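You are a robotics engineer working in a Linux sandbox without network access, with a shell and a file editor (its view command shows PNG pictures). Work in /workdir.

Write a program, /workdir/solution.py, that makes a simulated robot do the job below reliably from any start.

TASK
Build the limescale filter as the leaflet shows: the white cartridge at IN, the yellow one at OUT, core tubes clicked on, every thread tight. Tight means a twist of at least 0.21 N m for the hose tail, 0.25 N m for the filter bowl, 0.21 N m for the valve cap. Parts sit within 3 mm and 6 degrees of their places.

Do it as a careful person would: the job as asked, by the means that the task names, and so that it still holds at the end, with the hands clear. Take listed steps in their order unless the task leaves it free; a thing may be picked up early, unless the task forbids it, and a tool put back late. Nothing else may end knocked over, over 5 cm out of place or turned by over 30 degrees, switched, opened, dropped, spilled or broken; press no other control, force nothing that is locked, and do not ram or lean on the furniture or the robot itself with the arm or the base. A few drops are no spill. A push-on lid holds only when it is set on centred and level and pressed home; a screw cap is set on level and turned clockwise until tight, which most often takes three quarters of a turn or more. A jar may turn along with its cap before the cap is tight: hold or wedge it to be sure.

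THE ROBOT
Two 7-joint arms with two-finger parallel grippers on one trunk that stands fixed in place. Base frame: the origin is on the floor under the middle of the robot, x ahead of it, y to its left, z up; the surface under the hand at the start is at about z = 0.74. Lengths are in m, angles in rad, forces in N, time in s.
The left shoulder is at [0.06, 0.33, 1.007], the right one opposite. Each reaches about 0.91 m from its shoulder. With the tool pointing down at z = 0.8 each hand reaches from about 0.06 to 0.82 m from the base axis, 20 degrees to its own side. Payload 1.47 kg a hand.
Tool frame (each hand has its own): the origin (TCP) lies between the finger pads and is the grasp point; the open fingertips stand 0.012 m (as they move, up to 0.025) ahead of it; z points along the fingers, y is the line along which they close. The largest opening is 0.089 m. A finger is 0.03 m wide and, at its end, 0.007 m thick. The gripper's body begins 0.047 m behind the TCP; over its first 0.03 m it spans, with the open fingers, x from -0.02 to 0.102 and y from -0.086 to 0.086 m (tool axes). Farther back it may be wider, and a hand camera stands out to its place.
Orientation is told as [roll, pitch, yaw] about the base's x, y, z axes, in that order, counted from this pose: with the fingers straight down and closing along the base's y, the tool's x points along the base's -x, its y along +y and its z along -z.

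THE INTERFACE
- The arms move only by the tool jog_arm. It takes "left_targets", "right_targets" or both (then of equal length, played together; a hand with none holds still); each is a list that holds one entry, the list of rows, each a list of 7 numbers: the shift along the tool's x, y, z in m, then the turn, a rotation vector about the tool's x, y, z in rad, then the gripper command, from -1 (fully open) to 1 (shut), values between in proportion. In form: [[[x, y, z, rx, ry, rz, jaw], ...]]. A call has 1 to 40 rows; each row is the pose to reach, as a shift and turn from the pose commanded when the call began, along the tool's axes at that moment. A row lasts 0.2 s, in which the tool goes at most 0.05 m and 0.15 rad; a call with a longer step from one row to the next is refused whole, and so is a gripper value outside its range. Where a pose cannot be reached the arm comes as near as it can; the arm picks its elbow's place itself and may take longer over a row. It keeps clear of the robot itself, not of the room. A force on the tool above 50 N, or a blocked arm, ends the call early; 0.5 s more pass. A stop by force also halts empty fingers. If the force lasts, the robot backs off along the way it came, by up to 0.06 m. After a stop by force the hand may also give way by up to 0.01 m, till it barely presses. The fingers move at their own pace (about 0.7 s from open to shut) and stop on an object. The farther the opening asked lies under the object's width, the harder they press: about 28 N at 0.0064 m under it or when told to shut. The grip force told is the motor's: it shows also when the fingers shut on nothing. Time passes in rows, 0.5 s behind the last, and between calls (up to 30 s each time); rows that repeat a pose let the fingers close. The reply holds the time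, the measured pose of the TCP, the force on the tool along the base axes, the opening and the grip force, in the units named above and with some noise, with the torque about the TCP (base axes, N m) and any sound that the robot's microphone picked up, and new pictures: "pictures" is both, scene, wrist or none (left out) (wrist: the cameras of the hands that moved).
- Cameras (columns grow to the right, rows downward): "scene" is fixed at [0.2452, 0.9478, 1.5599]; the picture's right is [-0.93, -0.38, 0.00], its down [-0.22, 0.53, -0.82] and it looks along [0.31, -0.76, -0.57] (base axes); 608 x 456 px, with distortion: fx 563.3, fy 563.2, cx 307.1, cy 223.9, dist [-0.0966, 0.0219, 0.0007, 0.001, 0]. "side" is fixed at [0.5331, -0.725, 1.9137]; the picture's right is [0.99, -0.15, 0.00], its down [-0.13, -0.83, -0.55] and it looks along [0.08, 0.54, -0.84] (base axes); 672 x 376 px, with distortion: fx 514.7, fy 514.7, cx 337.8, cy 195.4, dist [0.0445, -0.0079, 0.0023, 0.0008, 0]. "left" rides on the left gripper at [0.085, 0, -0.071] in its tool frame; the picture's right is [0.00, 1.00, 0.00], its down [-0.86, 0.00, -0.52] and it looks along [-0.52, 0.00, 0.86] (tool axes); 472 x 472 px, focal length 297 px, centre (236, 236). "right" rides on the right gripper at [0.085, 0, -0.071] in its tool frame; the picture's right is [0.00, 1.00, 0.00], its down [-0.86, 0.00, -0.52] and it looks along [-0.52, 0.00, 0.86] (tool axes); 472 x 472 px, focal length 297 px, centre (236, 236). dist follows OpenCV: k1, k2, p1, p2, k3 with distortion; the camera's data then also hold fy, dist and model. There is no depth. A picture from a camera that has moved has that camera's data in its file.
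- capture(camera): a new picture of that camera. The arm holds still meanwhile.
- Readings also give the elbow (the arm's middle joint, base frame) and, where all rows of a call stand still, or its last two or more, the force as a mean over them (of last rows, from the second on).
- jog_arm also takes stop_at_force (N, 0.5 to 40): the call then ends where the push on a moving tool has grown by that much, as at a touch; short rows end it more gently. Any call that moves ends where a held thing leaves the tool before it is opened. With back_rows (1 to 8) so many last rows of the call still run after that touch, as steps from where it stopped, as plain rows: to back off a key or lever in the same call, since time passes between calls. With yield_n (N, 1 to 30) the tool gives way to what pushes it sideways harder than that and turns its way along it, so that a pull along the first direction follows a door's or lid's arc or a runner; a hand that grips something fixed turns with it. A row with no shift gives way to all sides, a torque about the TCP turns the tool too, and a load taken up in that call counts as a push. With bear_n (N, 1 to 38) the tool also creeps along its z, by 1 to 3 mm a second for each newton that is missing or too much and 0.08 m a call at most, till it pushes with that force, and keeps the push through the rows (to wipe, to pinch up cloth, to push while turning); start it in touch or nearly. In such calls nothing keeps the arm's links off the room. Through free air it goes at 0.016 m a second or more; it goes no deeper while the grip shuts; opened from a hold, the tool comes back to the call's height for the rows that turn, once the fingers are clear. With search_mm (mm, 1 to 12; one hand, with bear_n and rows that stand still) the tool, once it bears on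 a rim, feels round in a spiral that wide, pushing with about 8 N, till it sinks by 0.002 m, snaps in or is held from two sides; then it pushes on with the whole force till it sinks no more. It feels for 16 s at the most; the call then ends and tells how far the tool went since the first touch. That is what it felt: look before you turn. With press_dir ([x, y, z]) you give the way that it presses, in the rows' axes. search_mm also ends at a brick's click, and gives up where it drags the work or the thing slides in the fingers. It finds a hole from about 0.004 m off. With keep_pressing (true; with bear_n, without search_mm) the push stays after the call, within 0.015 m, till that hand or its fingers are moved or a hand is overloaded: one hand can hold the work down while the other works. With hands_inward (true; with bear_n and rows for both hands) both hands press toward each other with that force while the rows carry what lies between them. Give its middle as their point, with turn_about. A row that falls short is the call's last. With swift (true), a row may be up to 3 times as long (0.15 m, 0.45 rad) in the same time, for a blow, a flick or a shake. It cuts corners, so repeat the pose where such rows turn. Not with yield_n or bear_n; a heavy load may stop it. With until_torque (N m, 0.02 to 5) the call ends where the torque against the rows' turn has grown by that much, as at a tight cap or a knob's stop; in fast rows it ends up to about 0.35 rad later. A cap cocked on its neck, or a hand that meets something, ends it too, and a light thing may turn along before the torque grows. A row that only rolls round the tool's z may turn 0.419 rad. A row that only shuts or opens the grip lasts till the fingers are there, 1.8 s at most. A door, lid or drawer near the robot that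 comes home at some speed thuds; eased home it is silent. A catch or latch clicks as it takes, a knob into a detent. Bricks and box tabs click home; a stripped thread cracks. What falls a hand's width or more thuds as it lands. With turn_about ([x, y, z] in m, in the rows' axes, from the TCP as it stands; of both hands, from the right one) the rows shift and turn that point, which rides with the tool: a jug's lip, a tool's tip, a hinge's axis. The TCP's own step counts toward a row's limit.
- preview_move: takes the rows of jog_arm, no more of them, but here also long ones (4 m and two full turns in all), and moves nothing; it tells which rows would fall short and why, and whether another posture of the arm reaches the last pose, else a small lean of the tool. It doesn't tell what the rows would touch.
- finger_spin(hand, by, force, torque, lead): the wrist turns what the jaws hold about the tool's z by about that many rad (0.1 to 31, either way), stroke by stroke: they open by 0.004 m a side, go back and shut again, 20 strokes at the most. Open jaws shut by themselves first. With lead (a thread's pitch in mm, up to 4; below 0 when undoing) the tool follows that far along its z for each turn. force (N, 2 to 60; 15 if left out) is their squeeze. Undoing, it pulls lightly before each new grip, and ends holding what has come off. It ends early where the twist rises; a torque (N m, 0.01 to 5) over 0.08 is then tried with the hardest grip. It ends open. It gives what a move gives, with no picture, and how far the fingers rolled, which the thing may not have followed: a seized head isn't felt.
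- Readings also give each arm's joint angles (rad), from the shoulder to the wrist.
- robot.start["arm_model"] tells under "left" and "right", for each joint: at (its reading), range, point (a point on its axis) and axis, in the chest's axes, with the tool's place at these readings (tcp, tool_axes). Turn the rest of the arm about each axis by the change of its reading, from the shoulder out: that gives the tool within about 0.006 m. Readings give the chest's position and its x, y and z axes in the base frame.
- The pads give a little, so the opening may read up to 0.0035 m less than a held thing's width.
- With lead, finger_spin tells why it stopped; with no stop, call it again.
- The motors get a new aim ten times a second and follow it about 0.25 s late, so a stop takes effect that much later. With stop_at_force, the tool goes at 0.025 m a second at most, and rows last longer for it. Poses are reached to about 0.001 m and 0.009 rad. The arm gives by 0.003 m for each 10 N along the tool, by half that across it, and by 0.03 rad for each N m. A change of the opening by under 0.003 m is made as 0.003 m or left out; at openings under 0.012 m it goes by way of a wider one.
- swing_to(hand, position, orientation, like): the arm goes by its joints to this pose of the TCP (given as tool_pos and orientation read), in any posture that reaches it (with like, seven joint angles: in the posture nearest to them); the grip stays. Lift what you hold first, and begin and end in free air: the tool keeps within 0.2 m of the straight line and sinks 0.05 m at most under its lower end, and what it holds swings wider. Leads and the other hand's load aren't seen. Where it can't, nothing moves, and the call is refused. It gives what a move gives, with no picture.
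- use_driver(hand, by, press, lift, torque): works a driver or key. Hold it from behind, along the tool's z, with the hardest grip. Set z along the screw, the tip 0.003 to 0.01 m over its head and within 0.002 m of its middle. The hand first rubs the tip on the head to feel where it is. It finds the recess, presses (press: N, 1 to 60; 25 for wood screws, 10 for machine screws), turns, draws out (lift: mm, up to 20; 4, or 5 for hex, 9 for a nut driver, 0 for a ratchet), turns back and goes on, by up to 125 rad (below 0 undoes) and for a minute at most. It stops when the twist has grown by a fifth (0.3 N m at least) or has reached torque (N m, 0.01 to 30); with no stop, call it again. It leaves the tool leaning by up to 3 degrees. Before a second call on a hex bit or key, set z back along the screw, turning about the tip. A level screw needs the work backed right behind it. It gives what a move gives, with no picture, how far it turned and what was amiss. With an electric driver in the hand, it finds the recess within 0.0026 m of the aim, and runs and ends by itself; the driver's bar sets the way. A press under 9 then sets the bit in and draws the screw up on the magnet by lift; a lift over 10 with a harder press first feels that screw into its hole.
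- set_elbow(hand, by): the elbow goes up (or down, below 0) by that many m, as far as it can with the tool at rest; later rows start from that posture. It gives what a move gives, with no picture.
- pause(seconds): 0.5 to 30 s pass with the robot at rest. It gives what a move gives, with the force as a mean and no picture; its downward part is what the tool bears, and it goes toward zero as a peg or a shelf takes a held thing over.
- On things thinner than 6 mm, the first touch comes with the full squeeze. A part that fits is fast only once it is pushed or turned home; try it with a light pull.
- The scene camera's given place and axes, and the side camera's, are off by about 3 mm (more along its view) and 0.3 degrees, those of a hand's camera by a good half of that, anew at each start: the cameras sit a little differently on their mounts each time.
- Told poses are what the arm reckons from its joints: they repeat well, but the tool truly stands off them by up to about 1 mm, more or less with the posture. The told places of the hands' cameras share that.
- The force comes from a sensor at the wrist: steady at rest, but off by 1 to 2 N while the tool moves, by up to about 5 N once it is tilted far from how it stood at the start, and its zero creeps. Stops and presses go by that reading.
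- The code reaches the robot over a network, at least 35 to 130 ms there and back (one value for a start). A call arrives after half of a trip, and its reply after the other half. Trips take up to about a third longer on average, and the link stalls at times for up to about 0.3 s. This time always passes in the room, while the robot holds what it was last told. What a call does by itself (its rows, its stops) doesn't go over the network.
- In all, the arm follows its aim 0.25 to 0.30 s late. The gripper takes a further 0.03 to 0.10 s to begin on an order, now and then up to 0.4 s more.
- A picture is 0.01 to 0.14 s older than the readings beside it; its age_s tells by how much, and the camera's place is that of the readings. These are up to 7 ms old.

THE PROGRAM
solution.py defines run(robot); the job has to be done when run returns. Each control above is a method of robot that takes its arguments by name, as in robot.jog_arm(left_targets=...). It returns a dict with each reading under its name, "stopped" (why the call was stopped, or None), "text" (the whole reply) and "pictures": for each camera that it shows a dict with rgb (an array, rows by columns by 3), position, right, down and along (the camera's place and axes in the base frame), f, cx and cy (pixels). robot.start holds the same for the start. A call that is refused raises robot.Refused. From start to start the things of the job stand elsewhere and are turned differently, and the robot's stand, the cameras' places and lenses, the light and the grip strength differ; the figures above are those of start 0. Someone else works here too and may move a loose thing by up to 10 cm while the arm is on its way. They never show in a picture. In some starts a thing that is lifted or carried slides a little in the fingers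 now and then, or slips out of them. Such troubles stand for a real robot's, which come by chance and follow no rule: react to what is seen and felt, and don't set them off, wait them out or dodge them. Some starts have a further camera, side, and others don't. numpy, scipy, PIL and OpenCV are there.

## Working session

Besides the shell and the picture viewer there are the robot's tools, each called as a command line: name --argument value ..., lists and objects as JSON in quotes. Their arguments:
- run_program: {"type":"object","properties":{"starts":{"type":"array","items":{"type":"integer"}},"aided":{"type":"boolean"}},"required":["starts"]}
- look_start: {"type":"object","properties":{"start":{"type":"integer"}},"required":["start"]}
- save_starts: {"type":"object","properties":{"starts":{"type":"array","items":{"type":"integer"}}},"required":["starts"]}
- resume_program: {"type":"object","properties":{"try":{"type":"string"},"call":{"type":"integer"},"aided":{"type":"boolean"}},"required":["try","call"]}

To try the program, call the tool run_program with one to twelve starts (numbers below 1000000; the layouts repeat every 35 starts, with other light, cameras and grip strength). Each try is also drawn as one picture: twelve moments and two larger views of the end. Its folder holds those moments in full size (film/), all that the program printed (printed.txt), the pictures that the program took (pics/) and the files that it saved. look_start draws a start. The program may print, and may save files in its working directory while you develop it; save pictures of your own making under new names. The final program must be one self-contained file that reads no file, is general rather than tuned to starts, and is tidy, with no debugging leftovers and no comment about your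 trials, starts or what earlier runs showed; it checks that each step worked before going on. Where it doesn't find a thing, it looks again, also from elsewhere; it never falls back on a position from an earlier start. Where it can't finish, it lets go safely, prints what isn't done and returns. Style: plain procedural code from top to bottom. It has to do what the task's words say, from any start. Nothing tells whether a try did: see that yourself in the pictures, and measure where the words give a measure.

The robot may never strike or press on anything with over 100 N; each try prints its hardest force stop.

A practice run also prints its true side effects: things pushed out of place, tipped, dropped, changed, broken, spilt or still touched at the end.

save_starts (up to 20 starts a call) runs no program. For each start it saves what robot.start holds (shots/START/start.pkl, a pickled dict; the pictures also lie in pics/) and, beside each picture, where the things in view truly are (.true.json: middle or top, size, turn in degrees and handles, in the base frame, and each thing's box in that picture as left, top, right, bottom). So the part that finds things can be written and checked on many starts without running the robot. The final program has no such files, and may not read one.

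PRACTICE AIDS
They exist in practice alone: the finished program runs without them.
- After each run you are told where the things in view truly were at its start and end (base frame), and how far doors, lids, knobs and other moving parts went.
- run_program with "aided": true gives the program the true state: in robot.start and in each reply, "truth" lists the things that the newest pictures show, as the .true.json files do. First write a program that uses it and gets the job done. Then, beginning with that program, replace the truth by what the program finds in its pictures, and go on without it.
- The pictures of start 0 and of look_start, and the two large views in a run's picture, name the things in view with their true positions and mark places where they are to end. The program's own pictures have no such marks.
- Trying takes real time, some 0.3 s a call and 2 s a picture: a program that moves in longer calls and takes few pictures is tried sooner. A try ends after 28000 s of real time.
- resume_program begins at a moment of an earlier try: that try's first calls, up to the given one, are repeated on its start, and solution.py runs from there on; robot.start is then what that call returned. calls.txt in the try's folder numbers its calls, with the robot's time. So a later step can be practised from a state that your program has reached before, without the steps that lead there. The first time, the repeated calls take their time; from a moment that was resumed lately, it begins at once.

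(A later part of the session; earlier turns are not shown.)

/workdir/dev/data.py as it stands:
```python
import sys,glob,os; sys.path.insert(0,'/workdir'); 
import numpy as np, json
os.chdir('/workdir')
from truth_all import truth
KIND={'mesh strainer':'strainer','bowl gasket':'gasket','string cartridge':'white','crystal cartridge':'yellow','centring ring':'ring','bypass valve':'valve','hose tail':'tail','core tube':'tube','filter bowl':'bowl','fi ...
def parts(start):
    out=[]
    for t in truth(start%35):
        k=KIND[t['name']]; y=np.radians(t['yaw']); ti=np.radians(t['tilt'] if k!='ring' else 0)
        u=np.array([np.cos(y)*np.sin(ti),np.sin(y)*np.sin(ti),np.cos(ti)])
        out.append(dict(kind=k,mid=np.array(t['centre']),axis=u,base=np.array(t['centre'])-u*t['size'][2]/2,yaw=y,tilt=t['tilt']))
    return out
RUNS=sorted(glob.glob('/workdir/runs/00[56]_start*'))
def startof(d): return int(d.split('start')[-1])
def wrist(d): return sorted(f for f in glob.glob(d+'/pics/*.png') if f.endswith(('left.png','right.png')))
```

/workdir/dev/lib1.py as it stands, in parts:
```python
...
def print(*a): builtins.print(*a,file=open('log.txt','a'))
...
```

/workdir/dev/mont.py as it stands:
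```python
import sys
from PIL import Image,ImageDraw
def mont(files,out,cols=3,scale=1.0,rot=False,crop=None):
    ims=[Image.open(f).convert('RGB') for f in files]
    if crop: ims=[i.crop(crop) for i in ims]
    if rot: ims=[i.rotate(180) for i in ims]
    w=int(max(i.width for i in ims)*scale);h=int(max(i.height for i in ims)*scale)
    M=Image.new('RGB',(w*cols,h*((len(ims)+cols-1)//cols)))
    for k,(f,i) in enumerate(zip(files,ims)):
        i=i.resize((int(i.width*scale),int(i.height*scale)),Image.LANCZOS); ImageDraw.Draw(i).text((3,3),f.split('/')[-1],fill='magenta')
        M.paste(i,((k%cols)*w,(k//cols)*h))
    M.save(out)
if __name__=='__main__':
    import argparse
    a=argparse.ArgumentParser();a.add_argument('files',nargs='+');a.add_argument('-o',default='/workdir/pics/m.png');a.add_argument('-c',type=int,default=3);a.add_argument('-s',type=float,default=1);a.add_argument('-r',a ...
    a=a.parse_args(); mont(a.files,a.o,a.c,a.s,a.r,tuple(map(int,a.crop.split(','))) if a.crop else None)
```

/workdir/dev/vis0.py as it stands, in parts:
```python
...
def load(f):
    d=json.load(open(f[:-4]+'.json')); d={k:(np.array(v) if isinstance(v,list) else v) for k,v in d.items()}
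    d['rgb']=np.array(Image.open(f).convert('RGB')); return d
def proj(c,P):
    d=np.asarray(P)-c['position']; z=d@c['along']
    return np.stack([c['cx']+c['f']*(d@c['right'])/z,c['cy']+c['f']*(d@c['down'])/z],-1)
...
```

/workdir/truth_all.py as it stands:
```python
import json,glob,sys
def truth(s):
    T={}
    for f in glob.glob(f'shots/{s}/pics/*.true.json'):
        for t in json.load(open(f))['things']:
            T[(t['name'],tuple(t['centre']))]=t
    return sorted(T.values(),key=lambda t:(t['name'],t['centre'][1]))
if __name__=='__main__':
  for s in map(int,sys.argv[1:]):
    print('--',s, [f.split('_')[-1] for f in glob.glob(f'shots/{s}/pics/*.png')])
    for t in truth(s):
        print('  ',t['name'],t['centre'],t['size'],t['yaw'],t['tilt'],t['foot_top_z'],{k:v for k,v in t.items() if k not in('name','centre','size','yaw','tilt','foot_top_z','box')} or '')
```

```bash
cd /workdir
mkdir -p dev/old; cat > dev/cls.py <<'E'
import sys; sys.path.insert(0,'/workdir/dev')
from data import *; import cv2; from PIL import Image
def ramp(v,a,b): return np.clip((v-a)/(b-a),0,1)
def tints(rgb):
    im=cv2.GaussianBlur(rgb.astype(np.float32)/255,(0,0),0.9)
    h,s,v=cv2.split(cv2.cvtColor(im+0.02,cv2.COLOR_RGB2HSV))
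    h=(h+40)%360-40
    def band(a,b,soft): return ramp(h,a-soft,a+soft)*ramp(h,b+soft,b-soft)
    leafy=band(70,165,10)*ramp(s,0.07,0.15)
    ts=np.median(s[leafy>0.9]) if (leafy>0.9).sum()>8000 else 0.23
    k=np.ones((61,61),np.uint8)
    light=cv2.blur(cv2.morphologyEx(cv2.medianBlur(v/(1+1.1*leafy),5),cv2.MORPH_OPEN,k),(15,15))
    gain=v/np.maximum(light,0.12)
    T={}
    T['red']=band(-20,15,4)*ramp(s,0.3,0.5)
    T['warm']=band(16,64,5)*ramp(s,0.28,0.48)
    T['green']=band(80,150,10)*ramp(s,ts+0.04,ts+0.12)*ramp(gain,1.8,2.4)
    T['blue']=band(200,245,6)*ramp(s,0.35,0.5)
    T['pale']=ramp(gain,1.3,1.8)*ramp(s,0.42,0.3)*(1-leafy)
    T['glass']=band(165,235,10)*ramp(s,0.06,0.14)*ramp(gain,1.1,1.4)
    T['table']=leafy*(1-T['green'])
    return T
COL=dict(table=(0,70,0),pale=(255,255,255),glass=(0,200,220),red=(255,0,0),warm=(255,170,0),green=(0,255,0),blue=(0,0,255))
def paint(T):
    o=np.zeros((472,472,3),np.float32)
    for k,c in COL.items(): o=o*(1-T[k][...,None])+T[k][...,None]*np.array(c)
    return o.astype(np.uint8)
if __name__=='__main__':
    ims=[]
    for a in sys.argv[1:]:
        r,i=a.split(':'); f=wrist([d for d in RUNS if startof(d)==int(r)][0])[int(i)]; rgb=np.array(Image.open(f).convert('RGB'))
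        ims.append(np.vstack([rgb[::-1,::-1],paint(tints(rgb))[::-1,::-1]]))
    M=np.vstack([np.hstack(ims[i:i+4]) for i in range(0,len(ims),4)]); Image.fromarray(M).resize((int(M.shape[1]*.8),int(M.shape[0]*.8)),Image.LANCZOS).save('pics/m.png')
E
ls runs/006_start40/pics/*.png | xargs -n1 basename | tr '\n' ' '; python3 dev/cls.py 40:2 41:5 43:4 47:7 50:6 51:3 58:7 60:4
```

```text
000_left.png 000_right.png 000_scene.png 000_side.png 001_left.png 001_right.png 002_left.png 002_right.png 003_left.png 003_right.png 005_left.png 005_right.png 008_left.png 010_left.png 013_left.png 017_right.png 019_right.png 022_right.png 
```

View /workdir/pics/m.png

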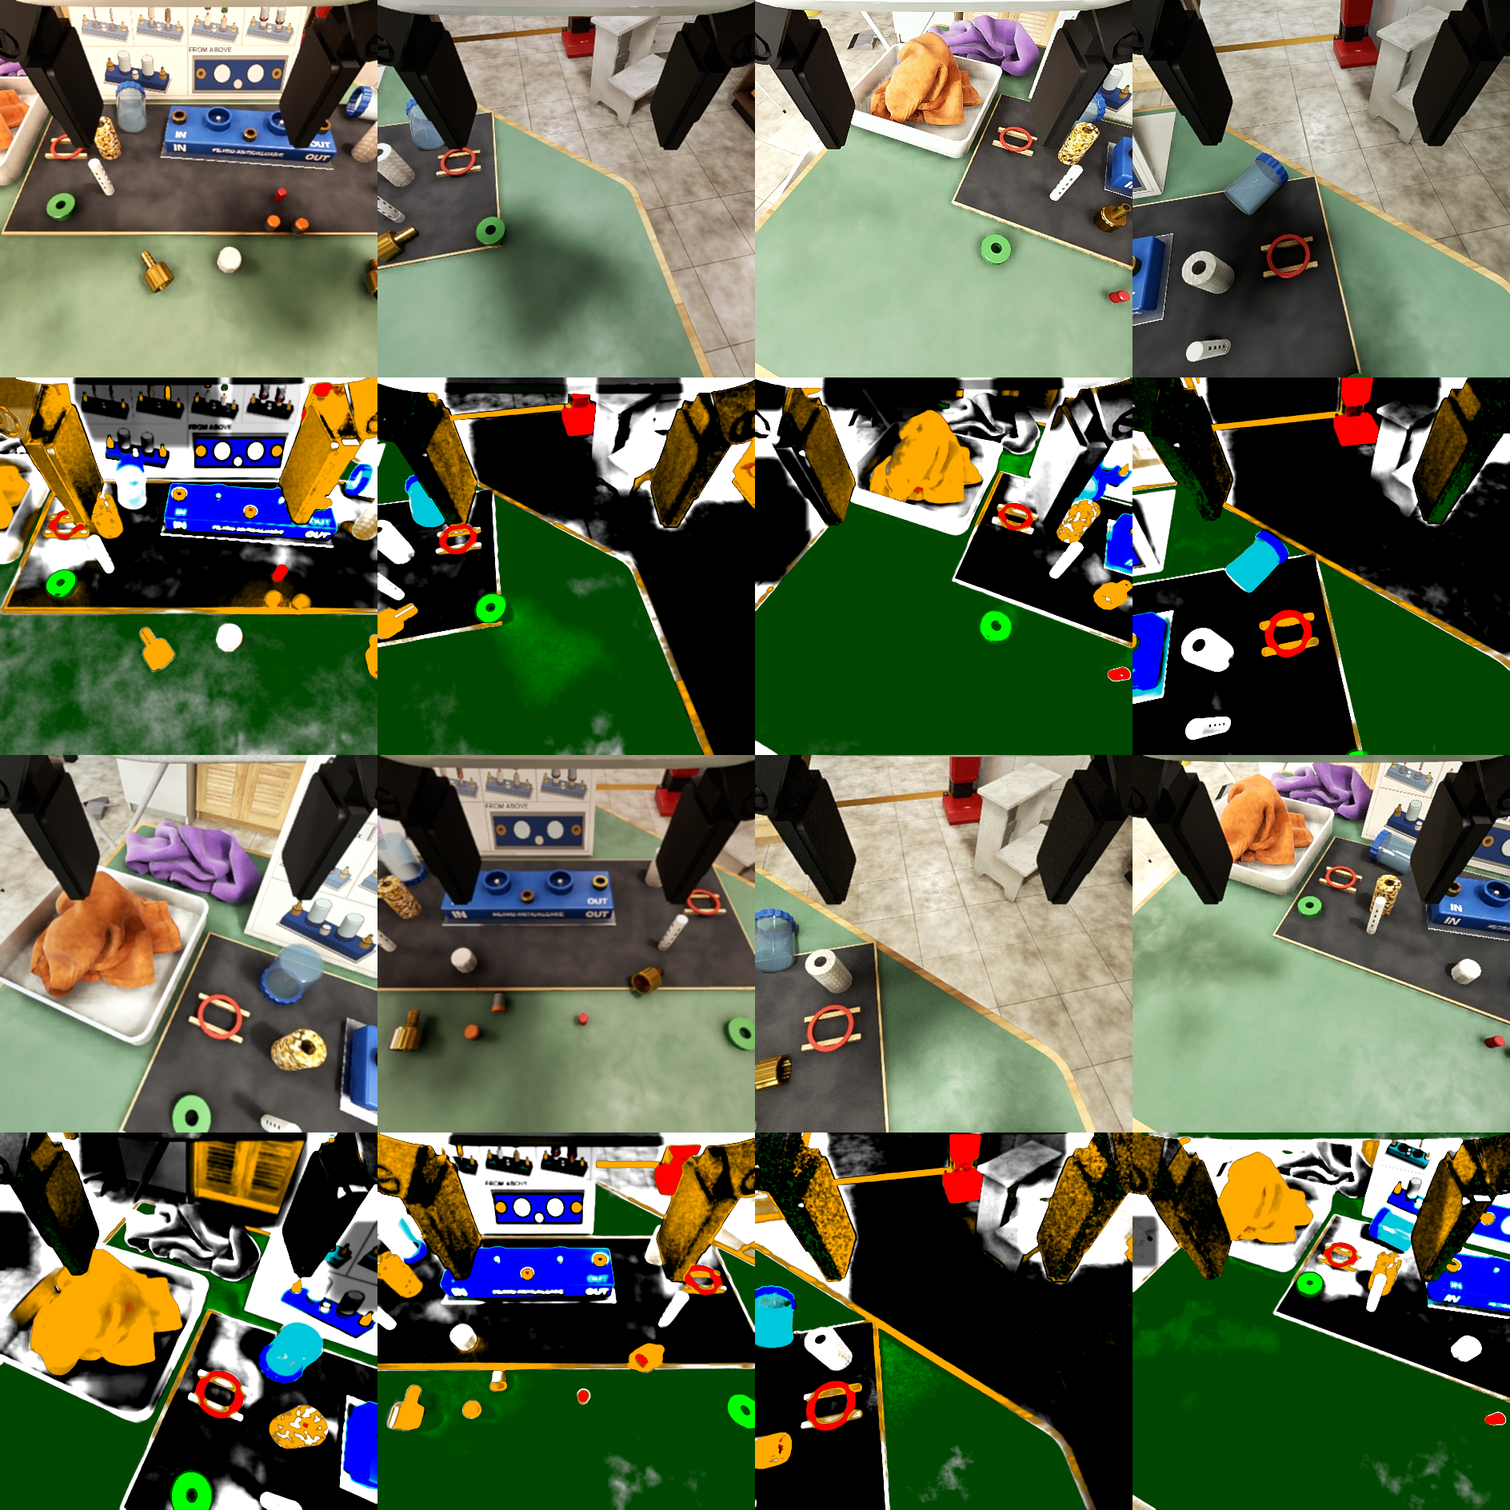

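```bash
cd /workdir; cat > /tmp/z.py <<'E'
import sys; sys.path.insert(0,'/workdir/dev')
from fit0 import *; from data import *
ims=[]
def crop(f,P,half):
    c=load(f); uv=proj(c,P); d=(P-c['position'])@c['along']; h=half*c['f']/d; z=150/h
    if min(uv)<10 or max(uv)>460 or d<0: return
    M=np.array([[-z,0,150+z*uv[0]],[0,-z,150+z*uv[1]]]); im=cv2.warpAffine(c['rgb'],M,(300,300),flags=cv2.INTER_CUBIC)
    ims.append((255*(im/255.)**0.6).astype(np.uint8))
for f in ['runs/016_start2/pics/214_right.png']+[sorted(glob.glob(f'runs/017_start{s}/pics/*left.png'))[2] for s in (2,37,72,107)]: crop(f,np.array([0.427,-0.025,0.752]),0.018)
for d in RUNS:
    v=[p for p in parts(startof(d)) if p['kind']=='valve'][0]
    if v['tilt']:
        print(d,v)
        for f in wrist(d)[2:4]+wrist(d)[8:]: crop(f,v['mid'],0.02)
ims=ims[:15]
while len(ims)%5: ims.append(ims[0]*0)
Image.fromarray(np.vstack([np.hstack(ims[i:i+5]) for i in range(0,len(ims),5)])).save('pics/m.png')
E
python3 /tmp/z.py
```

```text
/workdir/runs/005_start4 {'kind': 'valve', 'mid': array([ 0.521, -0.056,  0.746]), 'axis': array([ 5.23359562e-02, -9.98629535e-01,  6.12323400e-17]), 'base': array([ 0.52037197, -0.04401645,  0.746     ]), 'yaw': np.float64(-1.5184364492350666), 'tilt': 90}
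/workdir/runs/006_start63 {'kind': 'valve', 'mid': array([0.47 , 0.224, 0.746]), 'axis': array([ 5.23359562e-02, -9.98629535e-01,  6.12323400e-17]), 'base': array([0.46937197, 0.23598355, 0.746     ]), 'yaw': np.float64(-1.5184364492350666), 'tilt': 90}
```

View /workdir/pics/m.png

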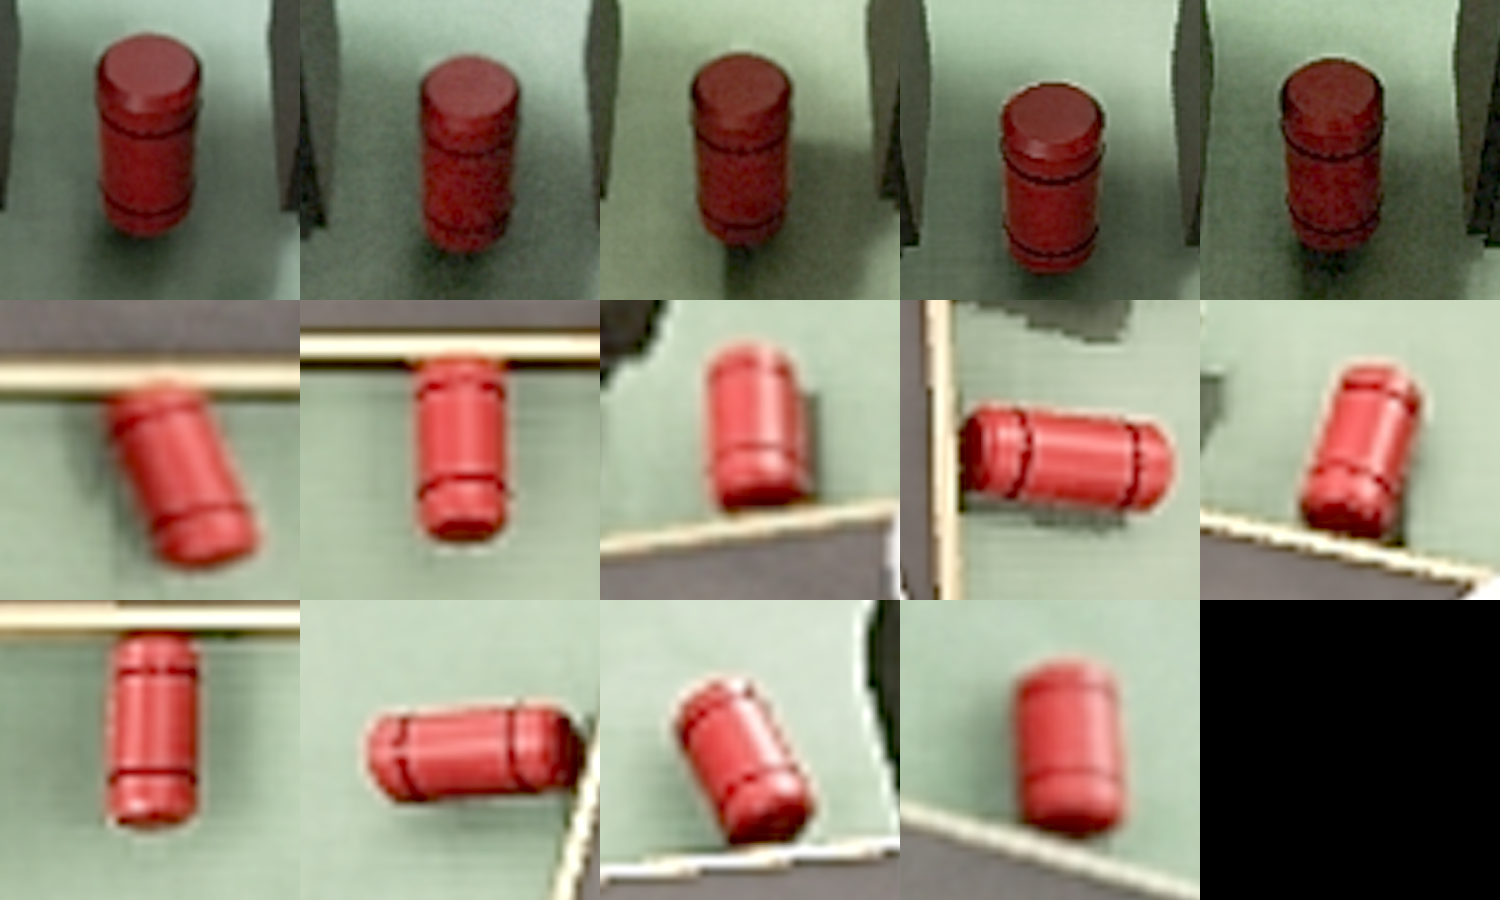

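```bash
cd /workdir; ls; ls dev; wc -l dev/*.py
```

```text
dev
pics
runs
shots
solution.py
start0
truth_all.py
__pycache__
cls.py
colstat.py
data.py
e1.py
fit0.py
headfit.py
k0.npy
last.sh
lib0.py
lib1.py
mont.py
old
partfit.py
vis0.py
   33 dev/cls.py
   35 dev/colstat.py
   15 dev/data.py
   38 dev/e1.py
   69 dev/fit0.py
   29 dev/headfit.py
   35 dev/lib0.py
   51 dev/lib1.py
   16 dev/mont.py
   46 dev/partfit.py
   26 dev/vis0.py
  393 total
```

```bash
cd /workdir; cat dev/lib1.py dev/fit0.py dev/data.py dev/cls.py dev/last.sh
```

```text
import numpy as np, json, pickle, builtins, time
from scipy.spatial.transform import Rotation as Rot
R0=np.diag([-1.,1.,-1.])
S={}
def print(*a): builtins.print(*a,file=open('log.txt','a'))
def rpy(r=0,p=0,y=0): return Rot.from_euler('xyz',[r,p,y]).as_matrix()@R0
def note(r):
    S['r']=r; return r
def pose(h):
    r=S['r']; return np.array(r[h+'_tool_pos']), rpy(*r[h+'_orientation'])
def jawcmd(gap): return float(np.clip(1-2*gap/0.089,-1,1))
def extra(r):
    t=r['text']; keep=[l for l in t.split('\n') if not any(l.startswith(k) for k in('clock','left_','right_','chest','truth','left joints allow','right joints allow'))]
    return ' | '.join(keep)[:500]
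def show(h,tag=''):
    r=S['r']; S['n']=S.get('n',0)
    print(f"[{S['n']}]",tag,'t',r['clock'],h[0],r[h+'_tool_pos'],r[h+'_orientation'],'F',r[h+'_contact_force'],'T',r[h+'_torque'],'gap',r[h+'_finger_gap'],r[h+'_gripper_force'],'j7',r[h+'_joint angles'][6],extra(r))
def call(name,**kw):
    S['n']=S.get('n',0)+1
    return getattr(S['robot'],name)(**kw)
def jog(h,rows,**kw):
    return note(call('jog_arm',**{h+'_targets':[[[float(v) for v in r] for r in rows]]},**kw))
def move(h,p=None,R=None,gap=None,step=0.045,turn=0.14,hold=0,tag=None,**kw):
    p0,Ra=pose(h)
    if gap is not None: S['jaw',h]=jawcmd(gap)
    d=np.zeros(3) if p is None else Ra.T@(np.array(p)-p0); rv=np.zeros(3) if R is None else Rot.from_matrix(Ra.T@R).as_rotvec()
    n=int(max(1,np.ceil(np.linalg.norm(d)/step),np.ceil(np.linalg.norm(rv)/turn)))
    rows=[[*(d*k/n),*(rv*k/n),S['jaw',h]] for k in range(1,n+1)]
    r=jog(h,rows+rows[-1:]*hold,**kw)
    if tag or r['stopped']: show(h,tag or 'move')
    return r
def rel(h,d,**kw): return move(h,pose(h)[0]+np.array(d),**kw)
def grip(h,gap,tag=None): return move(h,gap=gap,hold=1,tag=tag)
def still(h,n=3,tag=None,**kw):
    r=jog(h,[[0,0,0,0,0,0,S['jaw',h]]]*n,**kw)
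    if tag: show(h,tag)
    return r
def spin(h,tag='spin',**kw):
    r=note(call('finger_spin',hand=h,**kw)); S['jaw',h]=jawcmd(r[h+'_finger_gap']); show(h,tag); return r
def init(robot):
    S.clear(); S['robot']=robot; note(robot.start)
    for h in('left','right'):
        if robot.start[h+'_gripper_force']>5: S['jaw',h]=1.
        else: S['jaw',h]=jawcmd(robot.start[h+'_finger_gap'])
def cap(c):
    r=call('capture',camera=c); print(f"[{S['n']}] cap",c); S['truth']=r.get('truth'); return r['pictures'][c]
def tr(name=None):
    cap('scene')
    for t in S['truth'] or []:
        if name is None or any(n in t['name'] for n in name.split()): print('   ',t['name'],t['centre'],t['yaw'],t['tilt'],t['foot_top_z'],{k:v for k,v in t.items() if k not in('name','centre','size','yaw','tilt','foot_top_z','box')} or '')
def tip(gap): return 0.012+np.sqrt(0.055**2-(gap/2-0.009)**2)-0.042
import sys; sys.path.insert(0,'/workdir/dev')
from vis0 import *
from scipy.ndimage import map_coordinates
def view(f):
    c=load(f); c['axes']=np.stack([c['right'],c['down'],c['along']],1)
    u,_,vt=np.linalg.svd(c['axes']); c['axes']=u@vt
    c['img']=cv2.GaussianBlur(c['rgb'].astype(np.float32),(0,0),0.6); c['name']=f; c['hand']='left' if 'left' in f else 'right'
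    return c
def corrected(c,k):
    return c['position']+c['axes']@k[:3], c['axes']@Rot.from_rotvec(k[3:]).as_matrix()
def pj(c,k,P):
    e,A=corrected(c,k); d=(P-e)@A
    return np.stack([c['cx']+c['f']*d[:,0]/d[:,2],c['cy']+c['f']*d[:,1]/d[:,2]],1)-0.5
def finger_mask():
    m=np.zeros((472,472),np.uint8)
    cv2.fillPoly(m,[np.array([[0,385],[86,281],[112,281],[131,315],[128,350],[60,472],[0,472]]),np.array([[472,385],[386,281],[360,281],[343,315],[346,350],[412,472],[472,472]])],1)
    m[455:]=1
    return m
FM=finger_mask()
def edges(c,uv,n,reach):
    t=np.arange(-reach-1,reach+1.01,0.5)
    q=(uv[:,None]+t[None,:,None]*n[:,None]).astype(np.float32)
    s=cv2.remap(c['img'],q[...,0],q[...,1],cv2.INTER_CUBIC,borderMode=cv2.BORDER_REPLICATE)
    g=np.linalg.norm(s[:,2:]-s[:,:-2],axis=2); t=t[1:-1]
    peak=(g[:,1:-1]>=g[:,:-2])&(g[:,1:-1]>=g[:,2:])
    sc=peak*np.minimum(g[:,1:-1],60)*np.exp(-0.5*(t[1:-1]/reach*1.3)**2)
    i=sc.argmax(1)+1; r=np.arange(len(i)); a,b,d=g[r,i-1],g[r,i],g[r,i+1]
    off=t[i]+0.5*np.clip(0.5*(a-d)/np.minimum(a-2*b+d,-1e-6),-1,1)
    return off,np.clip((b-3)/20,0,1)*(sc.max(1)>0)
def solve(x,model,views,reaches,sig,x0=None,verbose=True):
    x=np.array(x,float); x0=x.copy() if x0 is None else x0; sig=np.array(sig,float)
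    for reach in reaches:
        obs=[]
        for c in views:
            P,T,vis,k=model(x,c); uv=pj(c,k,P); t=pj(c,k,P+1e-4*T)-uv; t/=np.linalg.norm(t,axis=1)[:,None]+1e-12
            n=t[:,::-1]*[1,-1]; iu=np.clip(uv.round().astype(int),0,471)
            vis=vis&(uv.min(1)>3)&(uv.max(1)<468)&(FM[iu[:,1],iu[:,0]]==0)
            off,w=edges(c,uv,n,reach); obs.append((uv+off[:,None]*n,n,w*vis))
        def res(x):
            o=[]
            for c,(q,n,w) in zip(views,obs):
                P,T,vis,k=model(x,c); o.append(((pj(c,k,P)-q)*n).sum(1))
            return np.concatenate(o)
        W=np.concatenate([o[2] for o in obs]); r0=res(x)
        J=np.stack([(res(x+np.eye(len(x))[i]*sig[i]*1e-3)-r0)/1e-3 for i in range(len(x))],1)
        d=np.zeros(len(x))
        for it in range(6):
            r=r0+J@d; w=W/(1+(r/(0.25*reach+0.1))**2)
            d=np.linalg.solve((J.T*w)@J+np.eye(len(x)),-(J.T*w)@r0-(x-x0)/sig)
        x=x+d*sig
        if verbose: print(reach,'rms',np.sqrt((w*r*r).sum()/w.sum()).round(3),int(w.sum()))
    return x
def draw(x,model,views,out,zoom=3,pad=15,cols=3,size=620):
    ims=[]
    for c in views:
        P,T,vis,k=model(x,c); uv=pj(c,k,P)[vis]; uv=uv[(uv.min(1)>0)&(uv.max(1)<472)]
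        if not len(uv): continue
        m=(uv.min(0)+uv.max(0))/2; h=(uv.max(0)-uv.min(0)).max()/2+pad; z=size/2/h
        M=np.array([[-z,0,size/2+z*m[0]],[0,-z,size/2+z*m[1]]])
        im=cv2.warpAffine(c['rgb'],M,(size,size),flags=cv2.INTER_CUBIC); im=(255*(im/255.)**0.7).astype(np.uint8)
        for p in uv@M[:,:2].T+M[:,2]: cv2.circle(im,tuple((p*16).round().astype(int)),14,(255,0,255),-1,cv2.LINE_AA,4)
        ims.append(im)
    while len(ims)%cols: ims.append(ims[0]*0)
    Image.fromarray(np.vstack([np.hstack(ims[i:i+cols]) for i in range(0,len(ims),cols)])).save(out)
def circle(c,r,n=32):
    a=np.arange(n)*2*np.pi/n; e=np.stack([np.cos(a),np.sin(a),0*a],1)
    return np.array(c)+r*e, np.stack([-e[:,1],e[:,0],0*a],1)
def line(a,b,n=20):
    a,b=np.array(a),np.array(b); return a+np.linspace(0.08,0.92,n)[:,None]*(b-a), np.tile((b-a)/np.linalg.norm(b-a),(n,1))
import sys,glob,os; sys.path.insert(0,'/workdir'); 
import numpy as np, json
os.chdir('/workdir')
from truth_all import truth
KIND={'mesh strainer':'strainer','bowl gasket':'gasket','string cartridge':'white','crystal cartridge':'yellow','centring ring':'ring','bypass valve':'valve','hose tail':'tail','core tube':'tube','filter bowl':'bowl','filter head':'head'}
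def parts(start):
    out=[]
    for t in truth(start%35):
        k=KIND[t['name']]; y=np.radians(t['yaw']); ti=np.radians(t['tilt'] if k!='ring' else 0)
        u=np.array([np.cos(y)*np.sin(ti),np.sin(y)*np.sin(ti),np.cos(ti)])
        out.append(dict(kind=k,mid=np.array(t['centre']),axis=u,base=np.array(t['centre'])-u*t['size'][2]/2,yaw=y,tilt=t['tilt']))
    return out
RUNS=sorted(glob.glob('/workdir/runs/00[56]_start*'))
def startof(d): return int(d.split('start')[-1])
def wrist(d): return sorted(f for f in glob.glob(d+'/pics/*.png') if f.endswith(('left.png','right.png')))
import sys; sys.path.insert(0,'/workdir/dev')
from data import *; import cv2; from PIL import Image
def ramp(v,a,b): return np.clip((v-a)/(b-a),0,1)
def tints(rgb):
    im=cv2.GaussianBlur(rgb.astype(np.float32)/255,(0,0),0.9)
    h,s,v=cv2.split(cv2.cvtColor(im+0.02,cv2.COLOR_RGB2HSV))
    h=(h+40)%360-40
    def band(a,b,soft): return ramp(h,a-soft,a+soft)*ramp(h,b+soft,b-soft)
    leafy=band(70,165,10)*ramp(s,0.07,0.15)
    ts=np.median(s[leafy>0.9]) if (leafy>0.9).sum()>8000 else 0.23
    k=np.ones((61,61),np.uint8)
    light=cv2.blur(cv2.morphologyEx(cv2.medianBlur(v/(1+1.1*leafy),5),cv2.MORPH_OPEN,k),(15,15))
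    gain=v/np.maximum(light,0.12)
    T={}
    T['red']=band(-20,15,4)*ramp(s,0.3,0.5)
    T['warm']=band(16,64,5)*ramp(s,0.28,0.48)
    T['green']=band(80,150,10)*ramp(s,ts+0.04,ts+0.12)*ramp(gain,1.8,2.4)
    T['blue']=band(200,245,6)*ramp(s,0.35,0.5)
    T['pale']=ramp(gain,1.3,1.8)*ramp(s,0.42,0.3)*(1-leafy)
    T['glass']=band(165,235,10)*ramp(s,0.06,0.14)*ramp(gain,1.1,1.4)
    T['table']=leafy*(1-T['green'])
    return T
COL=dict(table=(0,70,0),pale=(255,255,255),glass=(0,200,220),red=(255,0,0),warm=(255,170,0),green=(0,255,0),blue=(0,0,255))
def paint(T):
    o=np.zeros((472,472,3),np.float32)
    for k,c in COL.items(): o=o*(1-T[k][...,None])+T[k][...,None]*np.array(c)
    return o.astype(np.uint8)
if __name__=='__main__':
    ims=[]
    for a in sys.argv[1:]:
        r,i=a.split(':'); f=wrist([d for d in RUNS if startof(d)==int(r)][0])[int(i)]; rgb=np.array(Image.open(f).convert('RGB'))
        ims.append(np.vstack([rgb[::-1,::-1],paint(tints(rgb))[::-1,::-1]]))
    M=np.vstack([np.hstack(ims[i:i+4]) for i in range(0,len(ims),4)]); Image.fromarray(M).resize((int(M.shape[1]*.8),int(M.shape[0]*.8)),Image.LANCZOS).save('pics/m.png')
d=$(ls -d /workdir/runs/* | tail -1); cut -c1-${2:-350} $d/log.txt | grep -v '] cap ' | grep -v "${3:-XXXX}"; cd /workdir; python3 dev/mont.py -r -c 4 -s 1.2 --crop 80,180,392,440 $(ls $d/pics/*left.png $d/pics/*right.png | grep -v 000_ | sort | tail -${1:-12})
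```

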